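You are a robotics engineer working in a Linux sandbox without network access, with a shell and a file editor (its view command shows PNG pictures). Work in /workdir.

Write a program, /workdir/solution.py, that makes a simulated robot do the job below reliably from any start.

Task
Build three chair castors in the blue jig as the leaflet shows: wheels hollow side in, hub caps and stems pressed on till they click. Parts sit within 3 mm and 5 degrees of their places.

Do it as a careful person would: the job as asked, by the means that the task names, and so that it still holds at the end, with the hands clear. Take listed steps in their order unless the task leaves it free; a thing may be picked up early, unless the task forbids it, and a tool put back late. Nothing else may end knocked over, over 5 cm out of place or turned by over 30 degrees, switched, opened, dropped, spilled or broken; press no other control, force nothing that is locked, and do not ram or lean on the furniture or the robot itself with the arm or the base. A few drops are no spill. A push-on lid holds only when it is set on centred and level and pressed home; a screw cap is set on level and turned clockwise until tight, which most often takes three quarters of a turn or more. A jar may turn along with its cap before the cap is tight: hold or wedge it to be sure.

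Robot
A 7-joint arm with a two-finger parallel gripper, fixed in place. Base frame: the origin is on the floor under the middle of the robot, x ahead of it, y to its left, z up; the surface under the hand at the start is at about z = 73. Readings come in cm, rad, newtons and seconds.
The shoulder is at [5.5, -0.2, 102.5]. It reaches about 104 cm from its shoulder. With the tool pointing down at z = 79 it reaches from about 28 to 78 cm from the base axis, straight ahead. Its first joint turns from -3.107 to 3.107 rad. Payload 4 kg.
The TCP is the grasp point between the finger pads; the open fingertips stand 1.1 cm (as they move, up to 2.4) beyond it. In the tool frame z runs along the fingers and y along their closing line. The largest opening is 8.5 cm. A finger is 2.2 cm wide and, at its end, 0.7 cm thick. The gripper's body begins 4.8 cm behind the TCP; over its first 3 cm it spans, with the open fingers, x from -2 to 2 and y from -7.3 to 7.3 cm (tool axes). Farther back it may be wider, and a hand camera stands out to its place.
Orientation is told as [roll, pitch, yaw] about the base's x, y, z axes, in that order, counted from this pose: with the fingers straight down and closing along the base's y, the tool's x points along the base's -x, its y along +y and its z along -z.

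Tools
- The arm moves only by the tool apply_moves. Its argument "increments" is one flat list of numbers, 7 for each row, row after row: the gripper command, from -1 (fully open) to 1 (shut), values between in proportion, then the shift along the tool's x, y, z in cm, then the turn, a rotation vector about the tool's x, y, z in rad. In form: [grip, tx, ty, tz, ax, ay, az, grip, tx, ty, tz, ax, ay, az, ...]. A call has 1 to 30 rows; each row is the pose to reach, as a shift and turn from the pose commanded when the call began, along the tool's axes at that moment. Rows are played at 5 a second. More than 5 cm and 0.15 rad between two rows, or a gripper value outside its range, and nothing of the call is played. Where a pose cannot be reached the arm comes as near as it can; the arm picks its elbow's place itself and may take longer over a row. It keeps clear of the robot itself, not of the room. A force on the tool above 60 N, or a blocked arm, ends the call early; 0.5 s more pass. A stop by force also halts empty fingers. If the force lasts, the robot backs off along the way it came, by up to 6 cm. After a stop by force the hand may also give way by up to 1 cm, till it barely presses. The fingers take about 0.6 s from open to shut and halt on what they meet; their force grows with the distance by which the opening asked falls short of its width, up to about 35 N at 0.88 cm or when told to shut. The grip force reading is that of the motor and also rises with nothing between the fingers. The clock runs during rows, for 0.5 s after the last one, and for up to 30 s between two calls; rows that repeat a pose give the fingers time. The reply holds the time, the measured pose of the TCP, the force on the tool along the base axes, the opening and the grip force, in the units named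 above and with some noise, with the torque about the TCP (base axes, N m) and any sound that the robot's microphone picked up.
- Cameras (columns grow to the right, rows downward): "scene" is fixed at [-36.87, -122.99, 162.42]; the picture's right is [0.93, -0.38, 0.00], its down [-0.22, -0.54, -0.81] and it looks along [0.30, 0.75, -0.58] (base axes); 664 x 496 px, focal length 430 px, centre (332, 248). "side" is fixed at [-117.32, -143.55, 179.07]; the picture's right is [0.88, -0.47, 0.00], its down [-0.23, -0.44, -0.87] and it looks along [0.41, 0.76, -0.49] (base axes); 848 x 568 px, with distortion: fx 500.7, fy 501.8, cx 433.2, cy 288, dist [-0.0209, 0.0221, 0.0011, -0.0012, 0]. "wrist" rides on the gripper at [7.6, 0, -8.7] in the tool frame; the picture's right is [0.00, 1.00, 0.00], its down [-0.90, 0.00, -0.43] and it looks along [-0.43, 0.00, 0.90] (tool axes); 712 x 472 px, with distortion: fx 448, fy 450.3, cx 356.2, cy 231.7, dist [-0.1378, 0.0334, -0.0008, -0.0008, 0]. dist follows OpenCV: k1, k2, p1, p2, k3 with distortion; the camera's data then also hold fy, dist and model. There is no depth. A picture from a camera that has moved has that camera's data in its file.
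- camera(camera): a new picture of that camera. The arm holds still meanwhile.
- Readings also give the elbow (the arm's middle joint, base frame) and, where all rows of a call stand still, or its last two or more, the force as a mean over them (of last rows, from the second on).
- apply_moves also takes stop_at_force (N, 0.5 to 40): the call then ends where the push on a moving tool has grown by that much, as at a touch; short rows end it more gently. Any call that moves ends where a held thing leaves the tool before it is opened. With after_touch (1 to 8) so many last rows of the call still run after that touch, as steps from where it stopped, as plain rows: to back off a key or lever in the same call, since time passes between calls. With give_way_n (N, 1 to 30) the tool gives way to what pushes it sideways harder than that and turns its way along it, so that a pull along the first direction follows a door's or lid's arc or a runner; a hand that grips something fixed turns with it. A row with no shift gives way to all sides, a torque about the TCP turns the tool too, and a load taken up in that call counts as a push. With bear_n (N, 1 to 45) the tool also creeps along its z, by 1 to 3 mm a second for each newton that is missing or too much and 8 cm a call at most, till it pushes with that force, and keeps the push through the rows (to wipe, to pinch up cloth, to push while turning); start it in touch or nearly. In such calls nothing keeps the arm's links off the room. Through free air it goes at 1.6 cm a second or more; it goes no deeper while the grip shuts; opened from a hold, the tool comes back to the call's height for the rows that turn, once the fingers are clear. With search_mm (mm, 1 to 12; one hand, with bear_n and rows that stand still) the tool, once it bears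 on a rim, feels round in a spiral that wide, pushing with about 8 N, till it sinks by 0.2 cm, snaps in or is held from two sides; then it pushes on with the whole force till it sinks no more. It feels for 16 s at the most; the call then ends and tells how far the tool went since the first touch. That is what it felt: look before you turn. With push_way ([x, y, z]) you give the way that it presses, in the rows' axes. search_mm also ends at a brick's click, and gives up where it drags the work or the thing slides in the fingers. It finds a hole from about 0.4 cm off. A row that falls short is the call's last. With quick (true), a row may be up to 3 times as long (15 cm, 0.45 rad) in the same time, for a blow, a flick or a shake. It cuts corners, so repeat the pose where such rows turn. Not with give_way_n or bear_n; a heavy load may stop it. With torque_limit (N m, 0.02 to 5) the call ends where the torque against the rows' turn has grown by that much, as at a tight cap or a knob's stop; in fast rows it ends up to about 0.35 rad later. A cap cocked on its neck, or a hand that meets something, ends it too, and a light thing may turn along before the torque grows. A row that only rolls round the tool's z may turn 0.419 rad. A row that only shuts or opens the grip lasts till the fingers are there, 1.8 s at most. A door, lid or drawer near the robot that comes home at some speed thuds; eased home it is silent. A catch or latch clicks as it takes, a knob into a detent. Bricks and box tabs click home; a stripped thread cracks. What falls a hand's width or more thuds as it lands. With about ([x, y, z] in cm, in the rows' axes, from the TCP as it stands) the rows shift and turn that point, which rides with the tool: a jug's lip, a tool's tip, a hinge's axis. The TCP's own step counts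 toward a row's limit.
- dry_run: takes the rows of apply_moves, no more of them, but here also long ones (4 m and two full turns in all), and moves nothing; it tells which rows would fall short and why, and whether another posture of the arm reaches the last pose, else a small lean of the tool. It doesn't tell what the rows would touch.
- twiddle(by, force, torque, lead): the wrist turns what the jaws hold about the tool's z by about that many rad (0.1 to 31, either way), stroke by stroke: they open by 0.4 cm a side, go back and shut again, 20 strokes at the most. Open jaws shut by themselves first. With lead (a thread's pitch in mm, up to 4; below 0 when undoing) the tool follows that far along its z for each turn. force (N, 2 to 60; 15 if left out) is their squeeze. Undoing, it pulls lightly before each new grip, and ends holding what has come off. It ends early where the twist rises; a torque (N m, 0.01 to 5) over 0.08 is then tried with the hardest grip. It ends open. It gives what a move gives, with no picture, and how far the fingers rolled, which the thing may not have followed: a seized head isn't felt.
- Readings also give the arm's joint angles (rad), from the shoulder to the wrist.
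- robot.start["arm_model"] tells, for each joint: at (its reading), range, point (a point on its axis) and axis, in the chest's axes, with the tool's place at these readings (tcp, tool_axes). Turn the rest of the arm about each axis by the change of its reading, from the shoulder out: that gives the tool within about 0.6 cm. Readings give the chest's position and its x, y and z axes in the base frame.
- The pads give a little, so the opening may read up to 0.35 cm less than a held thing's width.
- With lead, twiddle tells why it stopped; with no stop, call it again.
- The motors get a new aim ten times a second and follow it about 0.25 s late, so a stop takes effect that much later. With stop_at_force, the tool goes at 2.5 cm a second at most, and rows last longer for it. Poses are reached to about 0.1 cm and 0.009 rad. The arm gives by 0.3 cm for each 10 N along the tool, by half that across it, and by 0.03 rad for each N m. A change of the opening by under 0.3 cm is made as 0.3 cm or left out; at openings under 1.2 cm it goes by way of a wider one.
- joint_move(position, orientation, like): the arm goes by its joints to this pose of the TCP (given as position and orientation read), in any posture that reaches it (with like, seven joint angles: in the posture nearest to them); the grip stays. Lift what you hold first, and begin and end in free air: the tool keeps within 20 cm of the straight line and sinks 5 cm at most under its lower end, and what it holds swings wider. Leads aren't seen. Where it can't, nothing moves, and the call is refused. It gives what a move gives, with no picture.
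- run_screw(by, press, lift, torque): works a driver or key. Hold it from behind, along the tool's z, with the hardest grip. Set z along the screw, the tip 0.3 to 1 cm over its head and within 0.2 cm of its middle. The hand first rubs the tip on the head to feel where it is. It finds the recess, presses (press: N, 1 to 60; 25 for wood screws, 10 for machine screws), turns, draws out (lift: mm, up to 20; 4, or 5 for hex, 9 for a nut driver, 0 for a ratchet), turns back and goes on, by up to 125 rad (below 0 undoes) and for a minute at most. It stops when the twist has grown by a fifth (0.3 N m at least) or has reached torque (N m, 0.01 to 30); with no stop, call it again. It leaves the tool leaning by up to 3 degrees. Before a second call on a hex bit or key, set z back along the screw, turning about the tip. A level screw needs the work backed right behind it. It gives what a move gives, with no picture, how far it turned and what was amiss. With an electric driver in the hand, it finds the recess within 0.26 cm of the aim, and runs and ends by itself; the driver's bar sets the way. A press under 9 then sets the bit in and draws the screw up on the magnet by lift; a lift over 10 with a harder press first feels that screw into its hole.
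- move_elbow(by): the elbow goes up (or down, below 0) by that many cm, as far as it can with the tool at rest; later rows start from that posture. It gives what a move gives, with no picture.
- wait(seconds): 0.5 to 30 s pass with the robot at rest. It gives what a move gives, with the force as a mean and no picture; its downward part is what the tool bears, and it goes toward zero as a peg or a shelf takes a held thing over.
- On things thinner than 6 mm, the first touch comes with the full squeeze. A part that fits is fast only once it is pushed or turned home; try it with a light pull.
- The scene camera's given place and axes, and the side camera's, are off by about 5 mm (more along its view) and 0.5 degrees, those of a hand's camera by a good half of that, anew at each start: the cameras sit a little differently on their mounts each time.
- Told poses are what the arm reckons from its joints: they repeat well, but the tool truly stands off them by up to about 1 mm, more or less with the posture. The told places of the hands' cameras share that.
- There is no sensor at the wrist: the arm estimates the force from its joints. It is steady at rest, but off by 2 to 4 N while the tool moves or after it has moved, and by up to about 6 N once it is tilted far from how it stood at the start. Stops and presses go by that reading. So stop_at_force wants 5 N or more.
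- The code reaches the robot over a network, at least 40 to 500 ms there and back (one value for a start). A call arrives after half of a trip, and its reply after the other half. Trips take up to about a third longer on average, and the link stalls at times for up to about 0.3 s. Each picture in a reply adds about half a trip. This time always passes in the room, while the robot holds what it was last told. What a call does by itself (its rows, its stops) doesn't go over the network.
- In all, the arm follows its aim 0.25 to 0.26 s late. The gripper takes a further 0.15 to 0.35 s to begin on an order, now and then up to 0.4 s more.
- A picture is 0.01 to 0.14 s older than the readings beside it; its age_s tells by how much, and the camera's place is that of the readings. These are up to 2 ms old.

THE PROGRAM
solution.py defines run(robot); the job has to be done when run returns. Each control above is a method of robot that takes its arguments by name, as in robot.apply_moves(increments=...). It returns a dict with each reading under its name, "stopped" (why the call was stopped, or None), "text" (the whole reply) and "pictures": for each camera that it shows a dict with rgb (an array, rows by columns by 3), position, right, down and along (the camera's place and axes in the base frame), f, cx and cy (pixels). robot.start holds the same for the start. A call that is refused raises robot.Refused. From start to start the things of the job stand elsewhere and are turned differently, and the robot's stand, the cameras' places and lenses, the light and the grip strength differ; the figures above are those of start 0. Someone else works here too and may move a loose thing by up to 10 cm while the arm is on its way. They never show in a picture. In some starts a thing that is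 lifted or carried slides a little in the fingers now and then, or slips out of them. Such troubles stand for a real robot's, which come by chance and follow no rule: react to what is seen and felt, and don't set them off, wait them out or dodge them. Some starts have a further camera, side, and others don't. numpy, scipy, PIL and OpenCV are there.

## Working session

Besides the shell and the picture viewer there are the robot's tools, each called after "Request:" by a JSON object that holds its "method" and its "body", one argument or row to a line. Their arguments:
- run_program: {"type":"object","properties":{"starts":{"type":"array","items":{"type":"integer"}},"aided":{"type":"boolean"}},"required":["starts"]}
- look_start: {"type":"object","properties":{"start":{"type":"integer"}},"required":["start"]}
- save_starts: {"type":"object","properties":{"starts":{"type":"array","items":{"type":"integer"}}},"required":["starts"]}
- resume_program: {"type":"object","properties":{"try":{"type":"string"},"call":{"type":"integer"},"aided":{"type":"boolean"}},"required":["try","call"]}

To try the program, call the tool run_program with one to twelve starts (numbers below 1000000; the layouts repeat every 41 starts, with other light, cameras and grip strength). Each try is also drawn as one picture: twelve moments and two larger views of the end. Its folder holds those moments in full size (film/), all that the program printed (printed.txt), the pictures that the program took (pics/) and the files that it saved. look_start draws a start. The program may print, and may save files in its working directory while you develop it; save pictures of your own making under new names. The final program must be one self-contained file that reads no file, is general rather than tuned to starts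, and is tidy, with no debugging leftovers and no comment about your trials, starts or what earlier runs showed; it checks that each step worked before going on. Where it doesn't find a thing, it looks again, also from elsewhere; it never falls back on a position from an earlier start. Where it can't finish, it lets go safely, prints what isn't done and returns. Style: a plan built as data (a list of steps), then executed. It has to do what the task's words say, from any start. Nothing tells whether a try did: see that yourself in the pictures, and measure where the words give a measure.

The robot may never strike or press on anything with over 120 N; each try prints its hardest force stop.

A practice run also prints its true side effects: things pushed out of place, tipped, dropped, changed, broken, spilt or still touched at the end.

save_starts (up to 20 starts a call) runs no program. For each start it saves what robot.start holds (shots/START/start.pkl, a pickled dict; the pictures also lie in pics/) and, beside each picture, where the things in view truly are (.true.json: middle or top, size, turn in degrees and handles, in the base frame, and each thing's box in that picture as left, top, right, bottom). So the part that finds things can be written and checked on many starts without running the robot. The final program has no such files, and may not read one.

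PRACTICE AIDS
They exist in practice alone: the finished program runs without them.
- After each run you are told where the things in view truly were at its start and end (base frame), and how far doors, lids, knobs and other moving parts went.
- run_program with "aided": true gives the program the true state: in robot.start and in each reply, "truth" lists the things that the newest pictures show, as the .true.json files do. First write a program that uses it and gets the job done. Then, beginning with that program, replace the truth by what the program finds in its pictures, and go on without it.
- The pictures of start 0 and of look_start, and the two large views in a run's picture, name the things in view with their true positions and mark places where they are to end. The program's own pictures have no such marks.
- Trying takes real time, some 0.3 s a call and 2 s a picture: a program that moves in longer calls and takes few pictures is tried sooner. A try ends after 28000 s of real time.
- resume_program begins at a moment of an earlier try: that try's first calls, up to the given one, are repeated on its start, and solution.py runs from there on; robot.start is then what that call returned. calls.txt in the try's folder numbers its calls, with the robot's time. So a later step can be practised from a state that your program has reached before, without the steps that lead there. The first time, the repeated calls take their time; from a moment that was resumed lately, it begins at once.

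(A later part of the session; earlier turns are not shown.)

```bash
cd /workdir && ls && wc -l src/* && cat src/00_head* src/10_shapes* src/20_models* src/25_parts*
```

```text
base.py
build.py
c0.py
cal.pkl
dev.py
devhead.py
e1.py
e2.py
e3.py
e4.py
e5.py
e6.py
e7.py
ed.py
fit.py
geo.py
jig.pkl
lg.sh
m_common.py
m_fing.py
m_jig.py
m_parts.py
m_parts2.py
mont.py
ms.sh
pics
probe.py
runs
samples.pkl
shots
solution.py
src
src_old1
start0
t_b.py
t_c.py
t_cal.py
t_col.py
t_hand.py
t_jig.py
t_m.py
t_map.py
t_ov.py
t_ring.py
t_ring2.py
t_scan.py
t_sv.py
t_w.py
t_web.py
v
   95 src/00_head.py
  161 src/10_shapes.py
  105 src/20_models.py
   77 src/25_parts.py
  204 src/30_vision.py
   55 src/40_find.py
  127 src/45_scan.py
  166 src/50_hand.py
  136 src/55_bench.py
  156 src/60_pick.py
  198 src/65_strays.py
  184 src/70_fit.py
   68 src/80_plan.py
 1732 total
"""Builds three chair castors in the blue jig, in the order of the leaflet.

Parts are found by their outlines in the hand camera's pictures. Lengths are
in cm, angles in rad, forces in N.
"""
from collections import Counter, namedtuple
from dataclasses import dataclass
from functools import cache, cached_property
from itertools import chain, islice, product

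import cv2
import numpy as np
from scipy.spatial.transform import Rotation

PI = np.pi
UP = np.array([0.0, 0.0, 1.0])


# ---------------------------------------------------------------- geometry

def turn(vector):
    return Rotation.from_rotvec(vector).as_matrix()


def turn_between(a, b):
    """The rotation vector, in the axes a, that takes a to b."""
    return Rotation.from_matrix(a.T @ b).as_rotvec()


def wrap(angle):
    return (angle + PI) % (2 * PI) - PI


def gap(a, b):
    """Distance between two places, seen from above."""
    return float(np.hypot(a[0] - b[0], a[1] - b[1]))


def unit(vector):
    return vector / max(np.linalg.norm(vector), 1e-9)


def angle_between(a, b):
    return float(np.arctan2(np.linalg.norm(np.cross(a, b)), np.dot(a, b)))


def bearing(vector):
    return float(np.arctan2(vector[1], vector[0]))


@dataclass
class Pose:
    at: np.ndarray
    axes: np.ndarray

    @staticmethod
    def level(at, yaw=0.0):
        return Pose(np.array(at, float), turn(yaw * UP))

    @property
    def yaw(self):
        return bearing(self.axes[:, 0])

    @property
    def lean(self):
        return angle_between(self.axes[:, 2], UP)

    def __call__(self, points):
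        return np.asarray(points, float) @ self.axes.T + self.at

    def __matmul__(self, other):
        return Pose(self(other.at), self.axes @ other.axes)

    def inverse(self):
        return Pose(-self.axes.T @ self.at, self.axes.T)

    def shifted(self, by):
        return Pose(self.at + by, self.axes)

    def nudged(self, step):
        """Shifted by step[:3] and turned by step[3:], both in the outer axes."""
        return Pose(self.at + step[:3], turn(step[3:6]) @ self.axes)


FINGERS_DOWN = np.diag([-1.0, 1.0, -1.0])


def hand_down(at, yaw, lean=(0, 0, 0)):
    """A tool pose with the fingers down, then turned about its own axes by lean; the camera looks toward yaw."""
    return Pose(np.array(at, float), turn(yaw * UP) @ FINGERS_DOWN @ turn(lean))


def heading(tool):
    """The yaw of a tool pose, told by its closing line."""
    return wrap(bearing(tool.axes[:, 1]) - PI / 2)
# ------------------------------------------------------------------ shapes
# A model is a list of shapes. A shape gives points on the edges that a camera
# may see (with their tangents), tells which points it hides from that camera,
# and how far points are from it.

EDGE_SPACING = 0.15
SKIN = 0.02
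ALONG_X = turn([0, PI / 2, 0])


def join(pieces):
    return tuple(np.concatenate(column) for column in zip(*pieces))


def line_points(a, b):
    length = np.linalg.norm(b - a)
    count = max(2, int(length / EDGE_SPACING))
    share = (np.arange(count)[:, None] + 0.5) / count
    return a + share * (b - a), np.tile((b - a) / length, (count, 1))


def arc_points(radius, z, span=(0, 2 * PI)):
    count = max(24, int(radius * (span[1] - span[0]) / EDGE_SPACING))
    angle = span[0] + (np.arange(count) + 0.5) / count * (span[1] - span[0])
    cos, sin = np.cos(angle), np.sin(angle)
    return np.stack([radius * cos, radius * sin, 0 * cos + z], 1), np.stack([-sin, cos, 0 * cos], 1)


class Shape:
    solid = False

    def __init__(self, at, axes, drawn):
        self.frame = Pose(np.array(at, float), np.eye(3) if axes is None else axes)
        self.inward = self.frame.inverse()
        self.drawn = drawn

    def edges(self, eye):
        points, tangents = self.own_edges(self.inward(eye))
        return self.frame(points), tangents @ self.frame.axes.T

    def hides(self, points, eye):
        start = self.inward(points)
        way = self.inward(eye) - start
        enter, leave = self.crossing(start, np.where(np.abs(way) < 1e-9, 1e-9, way))
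        return (leave > enter) & (leave > 0) & (enter < 1)

    def distance(self, points):
        beyond = self.beyond(self.inward(points))
        return np.linalg.norm(np.maximum(beyond, 0), axis=1) + np.minimum(beyond.max(1), 0)


class Line(Shape):
    def __init__(self, a, b):
        super().__init__((0, 0, 0), None, True)
        self.ends = np.array([a, b], float)

    def own_edges(self, eye):
        return line_points(*self.ends)


class Arc(Shape):
    def __init__(self, radius, at, axes=None, span=(0, 2 * PI)):
        super().__init__(at, axes, True)
        self.radius, self.span = radius, span

    def own_edges(self, eye):
        return arc_points(self.radius, 0, self.span)


class Box(Shape):
    solid = True

    def __init__(self, xs, ys, zs, axes=None, drawn=True):
        super().__init__((0, 0, 0), axes, drawn)
        self.low, self.high = np.sort(np.array([xs, ys, zs], float), 1).T

    def own_edges(self, eye):
        corners = [np.where([n & 1, n & 2, n & 4], self.high, self.low) for n in range(8)]
        return join(line_points(corners[n], corners[n | bit])
                    for n in range(8) for bit in (1, 2, 4) if not n & bit)

    def crossing(self, start, way):
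        a, b = (self.low + SKIN - start) / way, (self.high - SKIN - start) / way
        return np.minimum(a, b).max(1), np.maximum(a, b).min(1)

    def beyond(self, points):
        return np.maximum(self.low - points, points - self.high)

    def surface(self, spacing):
        steps = (np.linspace(low, high, int((high - low) / spacing) + 2) for low, high in zip(self.low, self.high))
        grid = np.stack(np.meshgrid(*steps), -1).reshape(-1, 3)
        return self.frame(grid[self.beyond(grid).max(1) > -1e-6])


class Turned(Shape):
    """A convex shape as from a lathe; its profile lists (radius, z) from the lower end up."""
    solid = True

    def __init__(self, profile, at=(0, 0, 0), axes=None, drawn=True):
        super().__init__(at, axes, drawn)
        self.profile = np.array(profile, float)
        self.ends = self.profile[[0, -1], 1]
        self.normals = np.array([(0, -1), *np.diff(self.profile, axis=0)[:, ::-1] * [1, -1], (0, 1)])

    def own_edges(self, eye):
        pieces = []
        for n, (radius, z) in enumerate(self.profile):
            points, tangents = arc_points(radius, z)
            to_eye = np.stack([points[:, :2] @ eye[:2] / radius - radius, eye[2] - points[:, 2]], 1)
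            below, above = (to_eye @ self.normals[n:n + 2].T > 0).T
            seen = below | above if z in self.ends else below ^ above
            pieces.append((points[seen], tangents[seen]))
        for low, high, normal in zip(self.profile, self.profile[1:], self.normals[1:]):
            cos = (low[0] - normal[1] / normal[0] * (eye[2] - low[1])) / max(np.hypot(*eye[:2]), 1e-9)
            if abs(cos) < 1 and high[1] - low[1] > 2 * EDGE_SPACING:
                for angle in (bearing(eye) - np.arccos(cos), bearing(eye) + np.arccos(cos)):
                    plane = np.array([[np.cos(angle), np.sin(angle), 0], UP])
                    pieces.append(line_points(low @ plane, high @ plane))
        return join(pieces)

    def crossing(self, start, way):
        a = (self.ends[0] + SKIN - start[:, 2]) / way[:, 2]
        b = (self.ends[1] - SKIN - start[:, 2]) / way[:, 2]
        square = (way[:, :2] ** 2).sum(1)
        middle = -(start[:, :2] * way[:, :2]).sum(1) / square
        outside = ((start[:, :2] ** 2).sum(1) - (self.profile[:, 0].min() - SKIN) ** 2) / square
        half = np.sqrt(np.maximum(middle ** 2 - outside, 0))
        return np.maximum(np.minimum(a, b), middle - half), np.minimum(np.maximum(a, b), middle + half)

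    def beyond(self, points):
        return np.stack([np.hypot(points[:, 0], points[:, 1]) - self.profile[:, 0].max(),
                         np.maximum(self.ends[0] - points[:, 2], points[:, 2] - self.ends[1])], 1)


def rod(radius, low, high, **placing):
    return Turned([(radius, low), (radius, high)], **placing)


Thing = namedtuple("Thing", "model pose")


def hidden(points, eye, things):
    mask = np.zeros(len(points), bool)
    for model, pose in things:
        inward = pose.inverse()
        own_points, own_eye = inward(points), inward(eye)
        for shape in model:
            if shape.solid:
                mask |= shape.hides(own_points, own_eye)
    return mask


def distances(points, things):
    """How far each point is from the nearest of the things."""
    nearest = np.full(len(points), np.inf)
    for model, pose in things:
        own_points = pose.inverse()(points)
        for shape in model:
            if shape.solid:
                nearest = np.minimum(nearest, shape.distance(own_points))
    return nearest
# ------------------------------------------------------------------ models
# The jig's origin is the middle pocket, level with the plate's top; x points
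# from the cradles to the pockets. A part's origin is on its axis, at its
# underside; a stem's is on its axis at the front of its collar.

PLATE = 1.2
STATIONS = (-8.5, 0.0, 8.5)
SOCKET = np.array([-5.25, -1.9, 1.04])
BODY_WIDTH = 2.08
AXLE_LENGTH = 6.0
STEM_PIN = 1.8
WHEEL_WIDTH = 1.75


def jig_model():
    shapes = [Box((-5.56, 3.6), (-13.5, 12.5), (-PLATE, 0))]
    for y in STATIONS:
        cradle = y + SOCKET[1]
        shapes += [Arc(1.225, (0, y, 0)),
                   Box((-5.27, -3.82), (cradle - 1.2, cradle + 1.2), (-0.1, 1.3)),
                   Box((-5.27, -3.82), (cradle - 1.59, cradle - 1.11), (-0.1, 2.155)),
                   Box((-5.27, -3.82), (cradle + 1.11, cradle + 1.59), (-0.1, 2.155))]
    return shapes


def body_model():
    """The disc and its boss, the block with the socket, the web between them and the hood."""
    hood = np.radians([135.5, 255.5])
    shapes = [rod(2.39, 0.5, 1.58), rod(0.89, 0, BODY_WIDTH), Arc(0.43, (0, 0, BODY_WIDTH)), Arc(0.43, (0, 0, 0)),
              Box((SOCKET[0], -2.98), (-2.93, -0.87), (0, BODY_WIDTH)), Arc(0.465, SOCKET, ALONG_X),
              Box((1.7, 2.9), (-1.35, 1.35), (0.45, 1.63), turn(np.radians(211) * UP), drawn=False)]
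    shapes += [Arc(radius, (0, 0, z), span=hood) for radius in (2.84, 3.09) for z in (0, BODY_WIDTH)]
    for angle in hood:
        outward = turn(angle * UP)[:, 0]
        shapes += [Line(radius * outward, radius * outward + BODY_WIDTH * UP) for radius in (2.84, 3.09)]
        shapes += [Line(2.84 * outward + z * UP, 3.09 * outward + z * UP) for z in (0, BODY_WIDTH)]
    return shapes + [Box((2.84, 3.06), (-0.4, 0.4), (0, BODY_WIDTH), turn(angle * UP), drawn=False)
                     for angle in np.linspace(hood[0] + 0.13, hood[1] - 0.13, 8)]


def wheel_model(face):
    """A wheel whose hollow side is at the height face."""
    return [Turned([(2.66, 0), (2.75, 0.12), (2.75, WHEEL_WIDTH - 0.12), (2.66, WHEEL_WIDTH)]),
            Arc(2.24, (0, 0, face)), Arc(0.43, (0, 0, WHEEL_WIDTH - face))]


JIG = jig_model()
BODY = body_model()
BODY_DISC = BODY[:4]
AXLE = [rod(1.2, 0, 0.5), Turned([(0.4, 0.5), (0.4, AXLE_LENGTH - 0.12), (0.3, AXLE_LENGTH)])]
WHEEL_HOLLOW_UP, WHEEL_HOLLOW_DOWN = wheel_model(WHEEL_WIDTH), wheel_model(0)
CAP = [Turned([(1.2, 0), (1.2, 0.9), (1.05, 1.05)]), Arc(0.42, (0, 0, 0))]
STEM = [rod(0.45, 0, STEM_PIN - 0.03, axes=ALONG_X), rod(0.8, -0.32, 0, axes=ALONG_X),
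        rod(0.55, -2.5, -0.32, axes=ALONG_X)]

TRAY_SLOTS = [(0.16, y, 1.62) for y in (-4.5, 0.0, 4.5)]
TRAY = [Box((-2.88, 2.88), (-6.38, 6.38), (0, 1.4))] + [
    Line((-0.1, y + side, 1.4), (2.6, y + side, 1.4)) for _, y, _ in TRAY_SLOTS for side in (-0.95, 0.95)]

FULL_OPENING = 8.515
PAD_HALF_WIDTH = 1.1
PAD_THICKNESS = 0.655
PAD_LENGTH = 3.75


def fingertip(opening):
    """How far the fingertips stand beyond the TCP: each finger swings on a link."""
    return 1.1 + np.sqrt(5.715 ** 2 - (3.65 - (FULL_OPENING - opening) / 2) ** 2) - 4.398


def finger_solids(opening, margin=0.0):
    """The pads and the links behind them, in the tool's axes."""
    tip, inner = fingertip(opening), opening / 2
    layers = [(PAD_HALF_WIDTH, 0.7, 0.0, PAD_LENGTH), (0.8, 1.45, 0.7, PAD_LENGTH),
              (1.4, 2.3, 3.0, 5.0), (1.9, 3.1, 4.2, 7.5)]
    return [Box((-wide - margin, wide + margin), (side * (inner - margin), side * (inner + thick + margin)),
                (tip - top, tip - bottom + margin), drawn=False)
            for side in (-1, 1) for wide, thick, bottom, top in layers]


# Behind the fingers: their linkage, the gripper's body and its plug, the two cameras and the wrist.
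HAND_SOLIDS = [Box((-2.1, 2.1), (-7.3, 7.3), (-10.5, -4.8)), Box((-3.8, 3.8), (-4.3, 4.3), (-15, -7.5)),
               Box((-6.5, -3.8), (-3, 3), (-13.5, -9.3)), Box((5, 10), (-2, 2), (-12, -7.8)),
               Box((4, 8.5), (-5, 5), (-18.5, -15)), Box((-4.6, 4.6), (-4.6, 4.6), (-35, -15))]
HAND_POINTS = np.concatenate([box.surface(1.5) for box in HAND_SOLIDS])


@cache
def finger_points(opening):
    return np.concatenate([box.surface(0.45 if box.high[2] > 0 else 0.9) for box in finger_solids(opening)])


def pad_outline():
    """The edges of the open pads that the hand camera sees best."""
    tip, wide = fingertip(FULL_OPENING), PAD_HALF_WIDTH
    lines = []
    for side in (-1, 1):
        inner, outer = side * FULL_OPENING / 2, side * (FULL_OPENING / 2 + PAD_THICKNESS)
        lines += [Line((-wide, inner, tip - 0.5), (-wide, inner, tip - 3.2)),
                  Line((wide, outer, tip - 0.5), (wide, outer, tip - 3.6)),
                  Line((-0.7, inner, tip - 0.05), (0.7, inner, tip - 0.05)),
                  Line((wide, inner, tip - 0.45), (wide, outer, tip - 0.45))]
    return lines


# A way to hold a part: the point between the fingertips in the part's axes,
# the hand's yaw against the part's (None for any), the width there, and how
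# much less it is liked than the best.
Grip = namedtuple("Grip", "tips yaw width cost")


@dataclass(frozen=True, eq=False)
class Kind:
    """A kind of part. It goes along way to its seat (in a station's axes) and meets its mate entry before it.

    A patch of its colour has about that area and lies round middle. One that
    has fallen is taken at waist, or by its faces if it has a thickness.
    """
    name: str
    model: list
    seat: tuple
    entry: float
    grips: tuple
    colour: str
    area: float
    middle: tuple
    waist: float = 0.0
    thickness: float = 0.0
    round: bool = True
    way: tuple = (0, 0, -1)


PAST_HOOD = np.radians(15)
WHEEL = dict(colour="grey", area=24, middle=(0, 0, WHEEL_WIDTH / 2), waist=WHEEL_WIDTH / 2, thickness=WHEEL_WIDTH)

AXLE_PIN = Kind("axle", AXLE, (0, 0, -0.5), 0.5, (Grip((0, 0, 3.4), None, 0.8, 0),),
                colour="green", area=3, middle=(0, 0, 0.25), waist=3.6)
LOWER_WHEEL = Kind("lower wheel", WHEEL_HOLLOW_UP, (0, 0, 0), 5.5, (Grip((0, 0, 0.3), None, 5.5, 0),), **WHEEL)
CASTOR_BODY = Kind("body", BODY, (0, 0, 1.3), 4.2,
                   (Grip((0, 0, 0.68), PAST_HOOD, 4.8, 0), Grip((0, 0, 0.68), PAST_HOOD + PI, 4.8, 0.4),
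                    Grip((0, 0, 1.68), None, 1.8, 2.0)),
                   colour="grey", area=28, middle=(0, 0, 1.04), waist=1.04, thickness=BODY_WIDTH, round=False)
UPPER_WHEEL = Kind("upper wheel", WHEEL_HOLLOW_DOWN, (0, 0, 2.92), 2.08, (Grip((0, 0, 0.45), None, 5.5, 0),), **WHEEL)
HUB_CAP = Kind("hub cap", CAP, (0, 0, 4.8), 0.7, (Grip((0, 0, 0.2), None, 2.4, 0),),
               colour="green", area=4.5, middle=(0, 0, 0.5), waist=0.5, thickness=1.05)
CASTOR_STEM = Kind("stem", STEM, tuple(SOCKET + [0, 0, 1.3]), STEM_PIN,
                   tuple(Grip((-1.47, 0, -0.2), yaw, 1.1, 0) for yaw in (0, PI)),
                   colour="steel", area=4.5, middle=(-0.4, 0, 0), round=False, way=(1, 0, 0))
KINDS = (AXLE_PIN, LOWER_WHEEL, CASTOR_BODY, UPPER_WHEEL, HUB_CAP, CASTOR_STEM)


@dataclass(eq=False)
class Part:
    """A part and how well the pictures bear it out. A stray one does not lie as they were laid out."""
    kind: Kind
    pose: Pose
    support: float = 1.0
    stray: bool = False

    @property
    def thing(self):
        return Thing(self.kind.model, self.pose)

    @property
    def bottom(self):
        """The height of its lowest point."""
        eyes = 50 * np.vstack([np.eye(3), -np.eye(3)])
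        return min(self.pose(shape.edges(eye)[0])[:, 2].min(initial=np.inf)
                   for shape in self.kind.model if shape.solid for eye in eyes)


@dataclass(frozen=True)
class Step:
    kind: Kind
    station: int
    action: object

    def seat(self, jig):
        return jig @ Pose.level(np.array(self.kind.seat) + [0, STATIONS[self.station], 0])

    def __str__(self):
        return f"{self.kind.name} of castor {self.station + 1}"
```

```bash
cd /workdir && cat src/30_vision* src/40_find*
```

```text
# ------------------------------------------------------------------ vision

CAMERA_ON_TOOL = Pose(np.array([7.635, 0.0, -8.81]),
                      np.array([[0, -0.9026, -0.4305], [1, 0, 0], [0, -0.4305, 0.9026]]))
NO_MOUNT_ERROR = Pose(np.zeros(3), np.eye(3))
DIRECTIONS = 8


class View:
    """A picture and where it was taken from."""

    def __init__(self, picture, mount=NO_MOUNT_ERROR, opening=None):
        self.rgb = np.ascontiguousarray(picture["rgb"])
        self.focal = np.array([picture["f"], picture.get("fy", picture["f"])])
        self.centre = np.array([picture["cx"], picture["cy"]])
        self.lens = np.array(picture.get("dist", np.zeros(5)), float)
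        u, _, v = np.linalg.svd(np.stack([picture[axis] for axis in ("right", "down", "along")], 1))
        self.told = Pose(np.array(picture["position"], float), u @ v)
        self.mount = mount
        self.tool = self.told @ CAMERA_ON_TOOL.inverse()
        self.fingers = [] if opening is None else [Thing(finger_solids(opening, 0.08), self.tool)]
        self.tones = cv2.GaussianBlur(16 * np.sqrt(self.rgb.astype(np.float32)), (0, 0), 0.6)

    @property
    def camera(self):
        return self.told @ self.mount

    def project(self, seen):
        """Pixels of points given in the camera's axes; far off for those outside its view."""
        depth = np.maximum(seen[..., 2], 1e-3)
        x, y = seen[..., 0] / depth, seen[..., 1] / depth
        k1, k2, p1, p2, k3 = self.lens
        r2 = np.minimum(x * x + y * y, 2.0)
        radial = 1 + r2 * (k1 + r2 * (k2 + r2 * k3))
        bent = np.stack([x * radial + 2 * p1 * x * y + p2 * (r2 + 2 * x * x),
                         y * radial + p1 * (r2 + 2 * y * y) + 2 * p2 * x * y], -1)
        return np.where(r2[..., None] < 2.0, self.centre + self.focal * bent, -1e3)

    def pixels(self, points):
        return self.project(self.camera.inverse()(points))

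    def inside(self, pixels, border=4):
        return ((pixels > border) & (pixels < np.array(self.rgb.shape[1::-1]) - 1 - border)).all(-1)

    def shows(self, points, things=()):
        return self.inside(self.pixels(points)) & ~hidden(points, self.camera.at, [*self.fingers, *things])

    def colours(self, points):
        """The colours at a grid or a row of points."""
        pixels = self.pixels(points).astype(np.float32)
        grid = pixels if pixels.ndim == 3 else pixels[None]
        found = cv2.remap(self.rgb, grid[..., 0], grid[..., 1], cv2.INTER_LINEAR)
        return found.reshape(points.shape).astype(np.float32) + 4

    @cached_property
    def edge_maps(self):
        """For each of some directions across an edge, how surely one runs near each pixel."""
        dx, dy = (cv2.Sobel(self.tones, cv2.CV_32F, *order, scale=1 / 8) for order in ((1, 0), (0, 1)))
        xx, xy, yy = (cv2.GaussianBlur((a * b).sum(2), (0, 0), 0.8) for a, b in ((dx, dx), (dx, dy), (dy, dy)))
        maps = []
        for angle in np.arange(DIRECTIONS) * PI / DIRECTIONS:
            excess = np.sqrt(np.maximum((xx - yy) * np.cos(2 * angle) + 2 * xy * np.sin(2 * angle), 0))
            maps.append(cv2.dilate((excess / (excess + 8)).astype(np.float32), np.ones((2, 2))))
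        return np.array(maps)

    def nearest_edges(self, pixels, normals, reach):
        """For each pixel, the offset along its normal to the likeliest edge, and that edge's contrast."""
        steps = np.arange(-reach - 1.5, reach + 1.6, 0.5)
        across = pixels[:, None] + steps[None, :, None] * normals[:, None]
        profile = 0
        for aside in (-1.5, 0, 1.5):
            spots = (across + aside * (normals[:, ::-1] * [-1, 1])[:, None]).astype(np.float32)
            profile = profile + cv2.remap(self.tones, spots[..., 0], spots[..., 1], cv2.INTER_CUBIC,
                                          borderMode=cv2.BORDER_REPLICATE) / 3
        slope = np.linalg.norm(profile[:, 2:] - profile[:, :-2], axis=2)
        before, here, after, steps = slope[:, :-2], slope[:, 1:-1], slope[:, 2:], steps[2:-2]
        peaks = here * ((here > before) & (here >= after))
        best = np.arange(len(pixels)), (peaks * np.exp(-0.5 * (steps / (0.6 * reach)) ** 2)).argmax(1)
        bend = np.minimum(before[best] - 2 * here[best] + after[best], -1e-6)
        return steps[best[1]] + np.clip(0.25 * (before[best] - after[best]) / bend, -0.3, 0.3), peaks[best]


# A model in a picture: place(x) is its pose in the base frame and camera(x)
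# the camera's, for the unknowns x; the things in front may hide some of it.
Sighting = namedtuple("Sighting", "view model place camera in_front")
Fit = namedtuple("Fit", "pose support shown")


def visible_edges(sighting, x):
    """The model's edge points in view, with their pixels and normals, and their share of those that face it."""
    view, model, place, camera, in_front = sighting
    pose, camera = place(x), camera(x)
    eye = pose.inverse()(camera.at)
    points, tangents = join(shape.edges(eye) for shape in model if shape.drawn)
    facing = ~hidden(points, eye, [Thing(model, NO_MOUNT_ERROR)])
    seen = camera.inverse() @ pose
    pixels = view.project(seen(points))
    along = view.project(seen(points + 0.01 * tangents)) - pixels
    length = np.linalg.norm(along, axis=1)
    keep = facing & view.inside(pixels) & (length > 0.03) & ~hidden(pose(points), camera.at, in_front)
    normals = along[keep, ::-1] * [-1, 1] / length[keep, None]
    return points[keep], pixels[keep], normals, keep.sum() / max(facing.sum(), 1)


def fit_edges(sightings, spread, reaches):
    """Moves the unknowns, each expected within its spread of zero, until the models' edges lie on the pictures'.

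    Returns them, the share of the edge points that the pictures bear out, and the share that is in view.
    """
    spread = np.asarray(spread, float)
    free = np.flatnonzero(spread)
    x = np.zeros(len(spread))
    for reach in reaches:
        misses, slopes, weights, shown = [], [], [], []
        for sighting in sightings:
            points, pixels, normals, share = visible_edges(sighting, x)
            shown.append(share)
            if len(points) < 8:
                continue
            offsets, contrast = sighting.view.nearest_edges(pixels, normals, reach)
            moved = [sighting.view.project((sighting.camera(y).inverse() @ sighting.place(y))(points))
                     for y in x + 1e-4 * np.eye(len(x))[free]]
            slopes.append(np.stack([((p - pixels) * normals).sum(1) / 1e-4 for p in moved], 1))
            misses.append(-offsets)
            weights.append(np.clip((contrast - 4) / 12, 0, 1))
        if not misses:
            return x, 0.0, 0.0
        miss, slope, weight = map(np.concatenate, (misses, slopes, weights))
        stiffness, step = 1 / spread[free] ** 2, np.zeros(len(free))
        for sharpness in (1, 1, 1, 2, 2, 2):
            trust = weight / (1 + ((miss + slope @ step) / (0.25 * reach)) ** 2) ** sharpness
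            step = -np.linalg.solve(slope.T @ (trust[:, None] * slope) + np.diag(stiffness),
                                    slope.T @ (trust * miss) + stiffness * x[free])
        x[free] += step
    support = np.mean((np.abs(miss + slope @ step) < 1.0) * np.minimum(3 * weight, 1))
    return x, float(support), float(np.mean(shown))


ON_TABLE = (0.5, 0.5, 0, 0, 0, 0)
TURNING_ON_TABLE = (0.5, 0.5, 0, 0, 0, 0.2)


def locate(views, model, guess, spread, reaches=(4, 3, 2, 2), in_front=()):
    """The model's pose near the guess; spread is for shifts along and turns about the guess's own axes."""
    def place(x):
        return guess @ NO_MOUNT_ERROR.nudged(x)

    sightings = [Sighting(view, model, place, lambda x, view=view: view.camera, [*view.fingers, *in_front])
                 for view in views]
    x, support, shown = fit_edges(sightings, spread, reaches)
    return Fit(place(x), support, shown)


def edge_scores(view, model, pose, shifts, in_front=()):
    """How well the picture shows the model's edges at a pose, for each of some small shifts."""
    sighting = Sighting(view, model, lambda x: pose, lambda x: view.camera, [*view.fingers, *in_front])
    *edges, shown = visible_edges(sighting, None)
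    if shown < 0.4:
        return np.zeros(len(shifts))
    points, pixels, normals = (column[::1 + len(column) // 150] for column in edges)
    direction = np.round(np.arctan2(normals[:, 1], normals[:, 0]) * DIRECTIONS / PI).astype(int) % DIRECTIONS
    slopes = (view.pixels(pose(points) + 0.01 * np.eye(3)[:, None]) - pixels) / 0.01
    moved = (pixels + 0.5).astype(np.float32) + np.tensordot(shifts.astype(np.float32), slopes.astype(np.float32), 1)
    _, rows, columns = view.edge_maps.shape
    cells = (direction * rows + moved[..., 1].astype(np.int32)) * columns + moved[..., 0].astype(np.int32)
    return view.edge_maps.take(cells, mode="clip").mean(1)


def shift_grid(within, step=0.1, rise=0.0):
    def steps(most):
        return np.arange(-round(most / step), round(most / step) + 1) * step

    return np.stack(np.meshgrid(steps(within), steps(within), steps(rise)), -1).reshape(-1, 3)


def search(views, model, guesses, shifts, in_front=()):
    """The guesses, each moved by the shift at which the pictures show its edges best; the best first."""
    found = []
    for guess in guesses:
        scores = sum(edge_scores(view, model, guess, shifts, in_front) for view in views)
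        found.append((scores.max(), guess.shifted(shifts[scores.argmax()])))
    return [pose for _, pose in sorted(found, key=lambda item: -item[0])]


def calibrate(views, jig):
    """How the hand camera sits on its mount, and the jig's pose, from views of the jig past the open fingers."""
    def mount(x):
        return NO_MOUNT_ERROR.nudged(x[:6])

    def place(x):
        return jig.nudged(x[6:])

    sightings = []
    for view in views:
        def camera(x, view=view):
            return view.told @ mount(x)

        sightings += [Sighting(view, JIG, place, camera, view.fingers),
                      Sighting(view, pad_outline(), lambda x, view=view: view.tool, camera, [])]
    spread = (0.3, 0.3, 0.3, 0.01, 0.01, 0.01, 1, 1, 1, 0, 0, 0.05)
    x, support, _ = fit_edges(sightings, spread, (24, 18, 14, 10, 6, 4, 3, 2))
    return mount(x), place(x), support


# ----------------------------------------------------------------- finding

class Map:
    """A level square of the room, cut into cells."""

    def __init__(self, middle, half, cell):
        self.middle, self.half, self.cell = np.array(middle, float), half, cell
        steps = np.arange(-half, half, cell)
        x, y = np.meshgrid(steps, steps)
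        self.points = self.middle + np.stack([x, y, 0 * x], -1)

    def place(self, column, row):
        return self.middle + [column * self.cell - self.half, row * self.cell - self.half, 0]

    def read(self, values, points):
        cells = np.round((points[..., :2] - self.middle[:2] + self.half) / self.cell).astype(int)
        cells = np.clip(cells, 0, len(values) - 1)
        return values[cells[..., 1], cells[..., 0]]

    def disc(self, radius):
        size = 2 * int(round(radius / self.cell)) + 1
        return cv2.getStructuringElement(cv2.MORPH_ELLIPSE, (size, size))


def patches(mask, least):
    """The connected patches of a mask with at least so many cells, each as rows of (column, row)."""
    count, labels, stats, _ = cv2.connectedComponentsWithStats(mask.astype(np.uint8))
    return [np.argwhere(labels == n)[:, ::-1].astype(np.float32)
            for n in range(1, count) if stats[n, cv2.CC_STAT_AREA] >= least]


def jig_guesses(view, height):
    """Poses for the jig from blue patches, each with how badly the patch's size fits."""
    area = Map((0, 0, height), 90, 0.3)
    red, green, blue = cv2.split(view.colours(area.points) + 4)
    guesses = []
    for cells in patches((blue > 1.3 * red) & (blue > 1.07 * green), 40 / area.cell ** 2):
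        middle, (width, length), angle = cv2.minAreaRect(cells)
        if width > length:
            width, length, angle = length, width, angle + 90
        misfit = abs(width * area.cell - 9.3) + abs(length * area.cell - 26)
        plate = Pose.level(area.place(*middle), np.radians(angle))
        if plate.axes[:, 0] @ plate.at < 0:
            plate = Pose.level(plate.at, plate.yaw + PI)
        guesses.append((misfit, plate))
    return guesses


def fit_jig(view, plate):
    """The jig's best fit to a blue patch, which may lie either way round."""
    fits = [locate([view], JIG, plate @ Pose.level((0, 0, 0), flip) @ Pose.level((1.0, 0.5, 0)),
                   (1, 1, 1, 0, 0, 0.1), (16, 12, 8, 5, 3, 2)) for flip in (0, PI)]
    return max(fits, key=lambda fit: fit.support)
```

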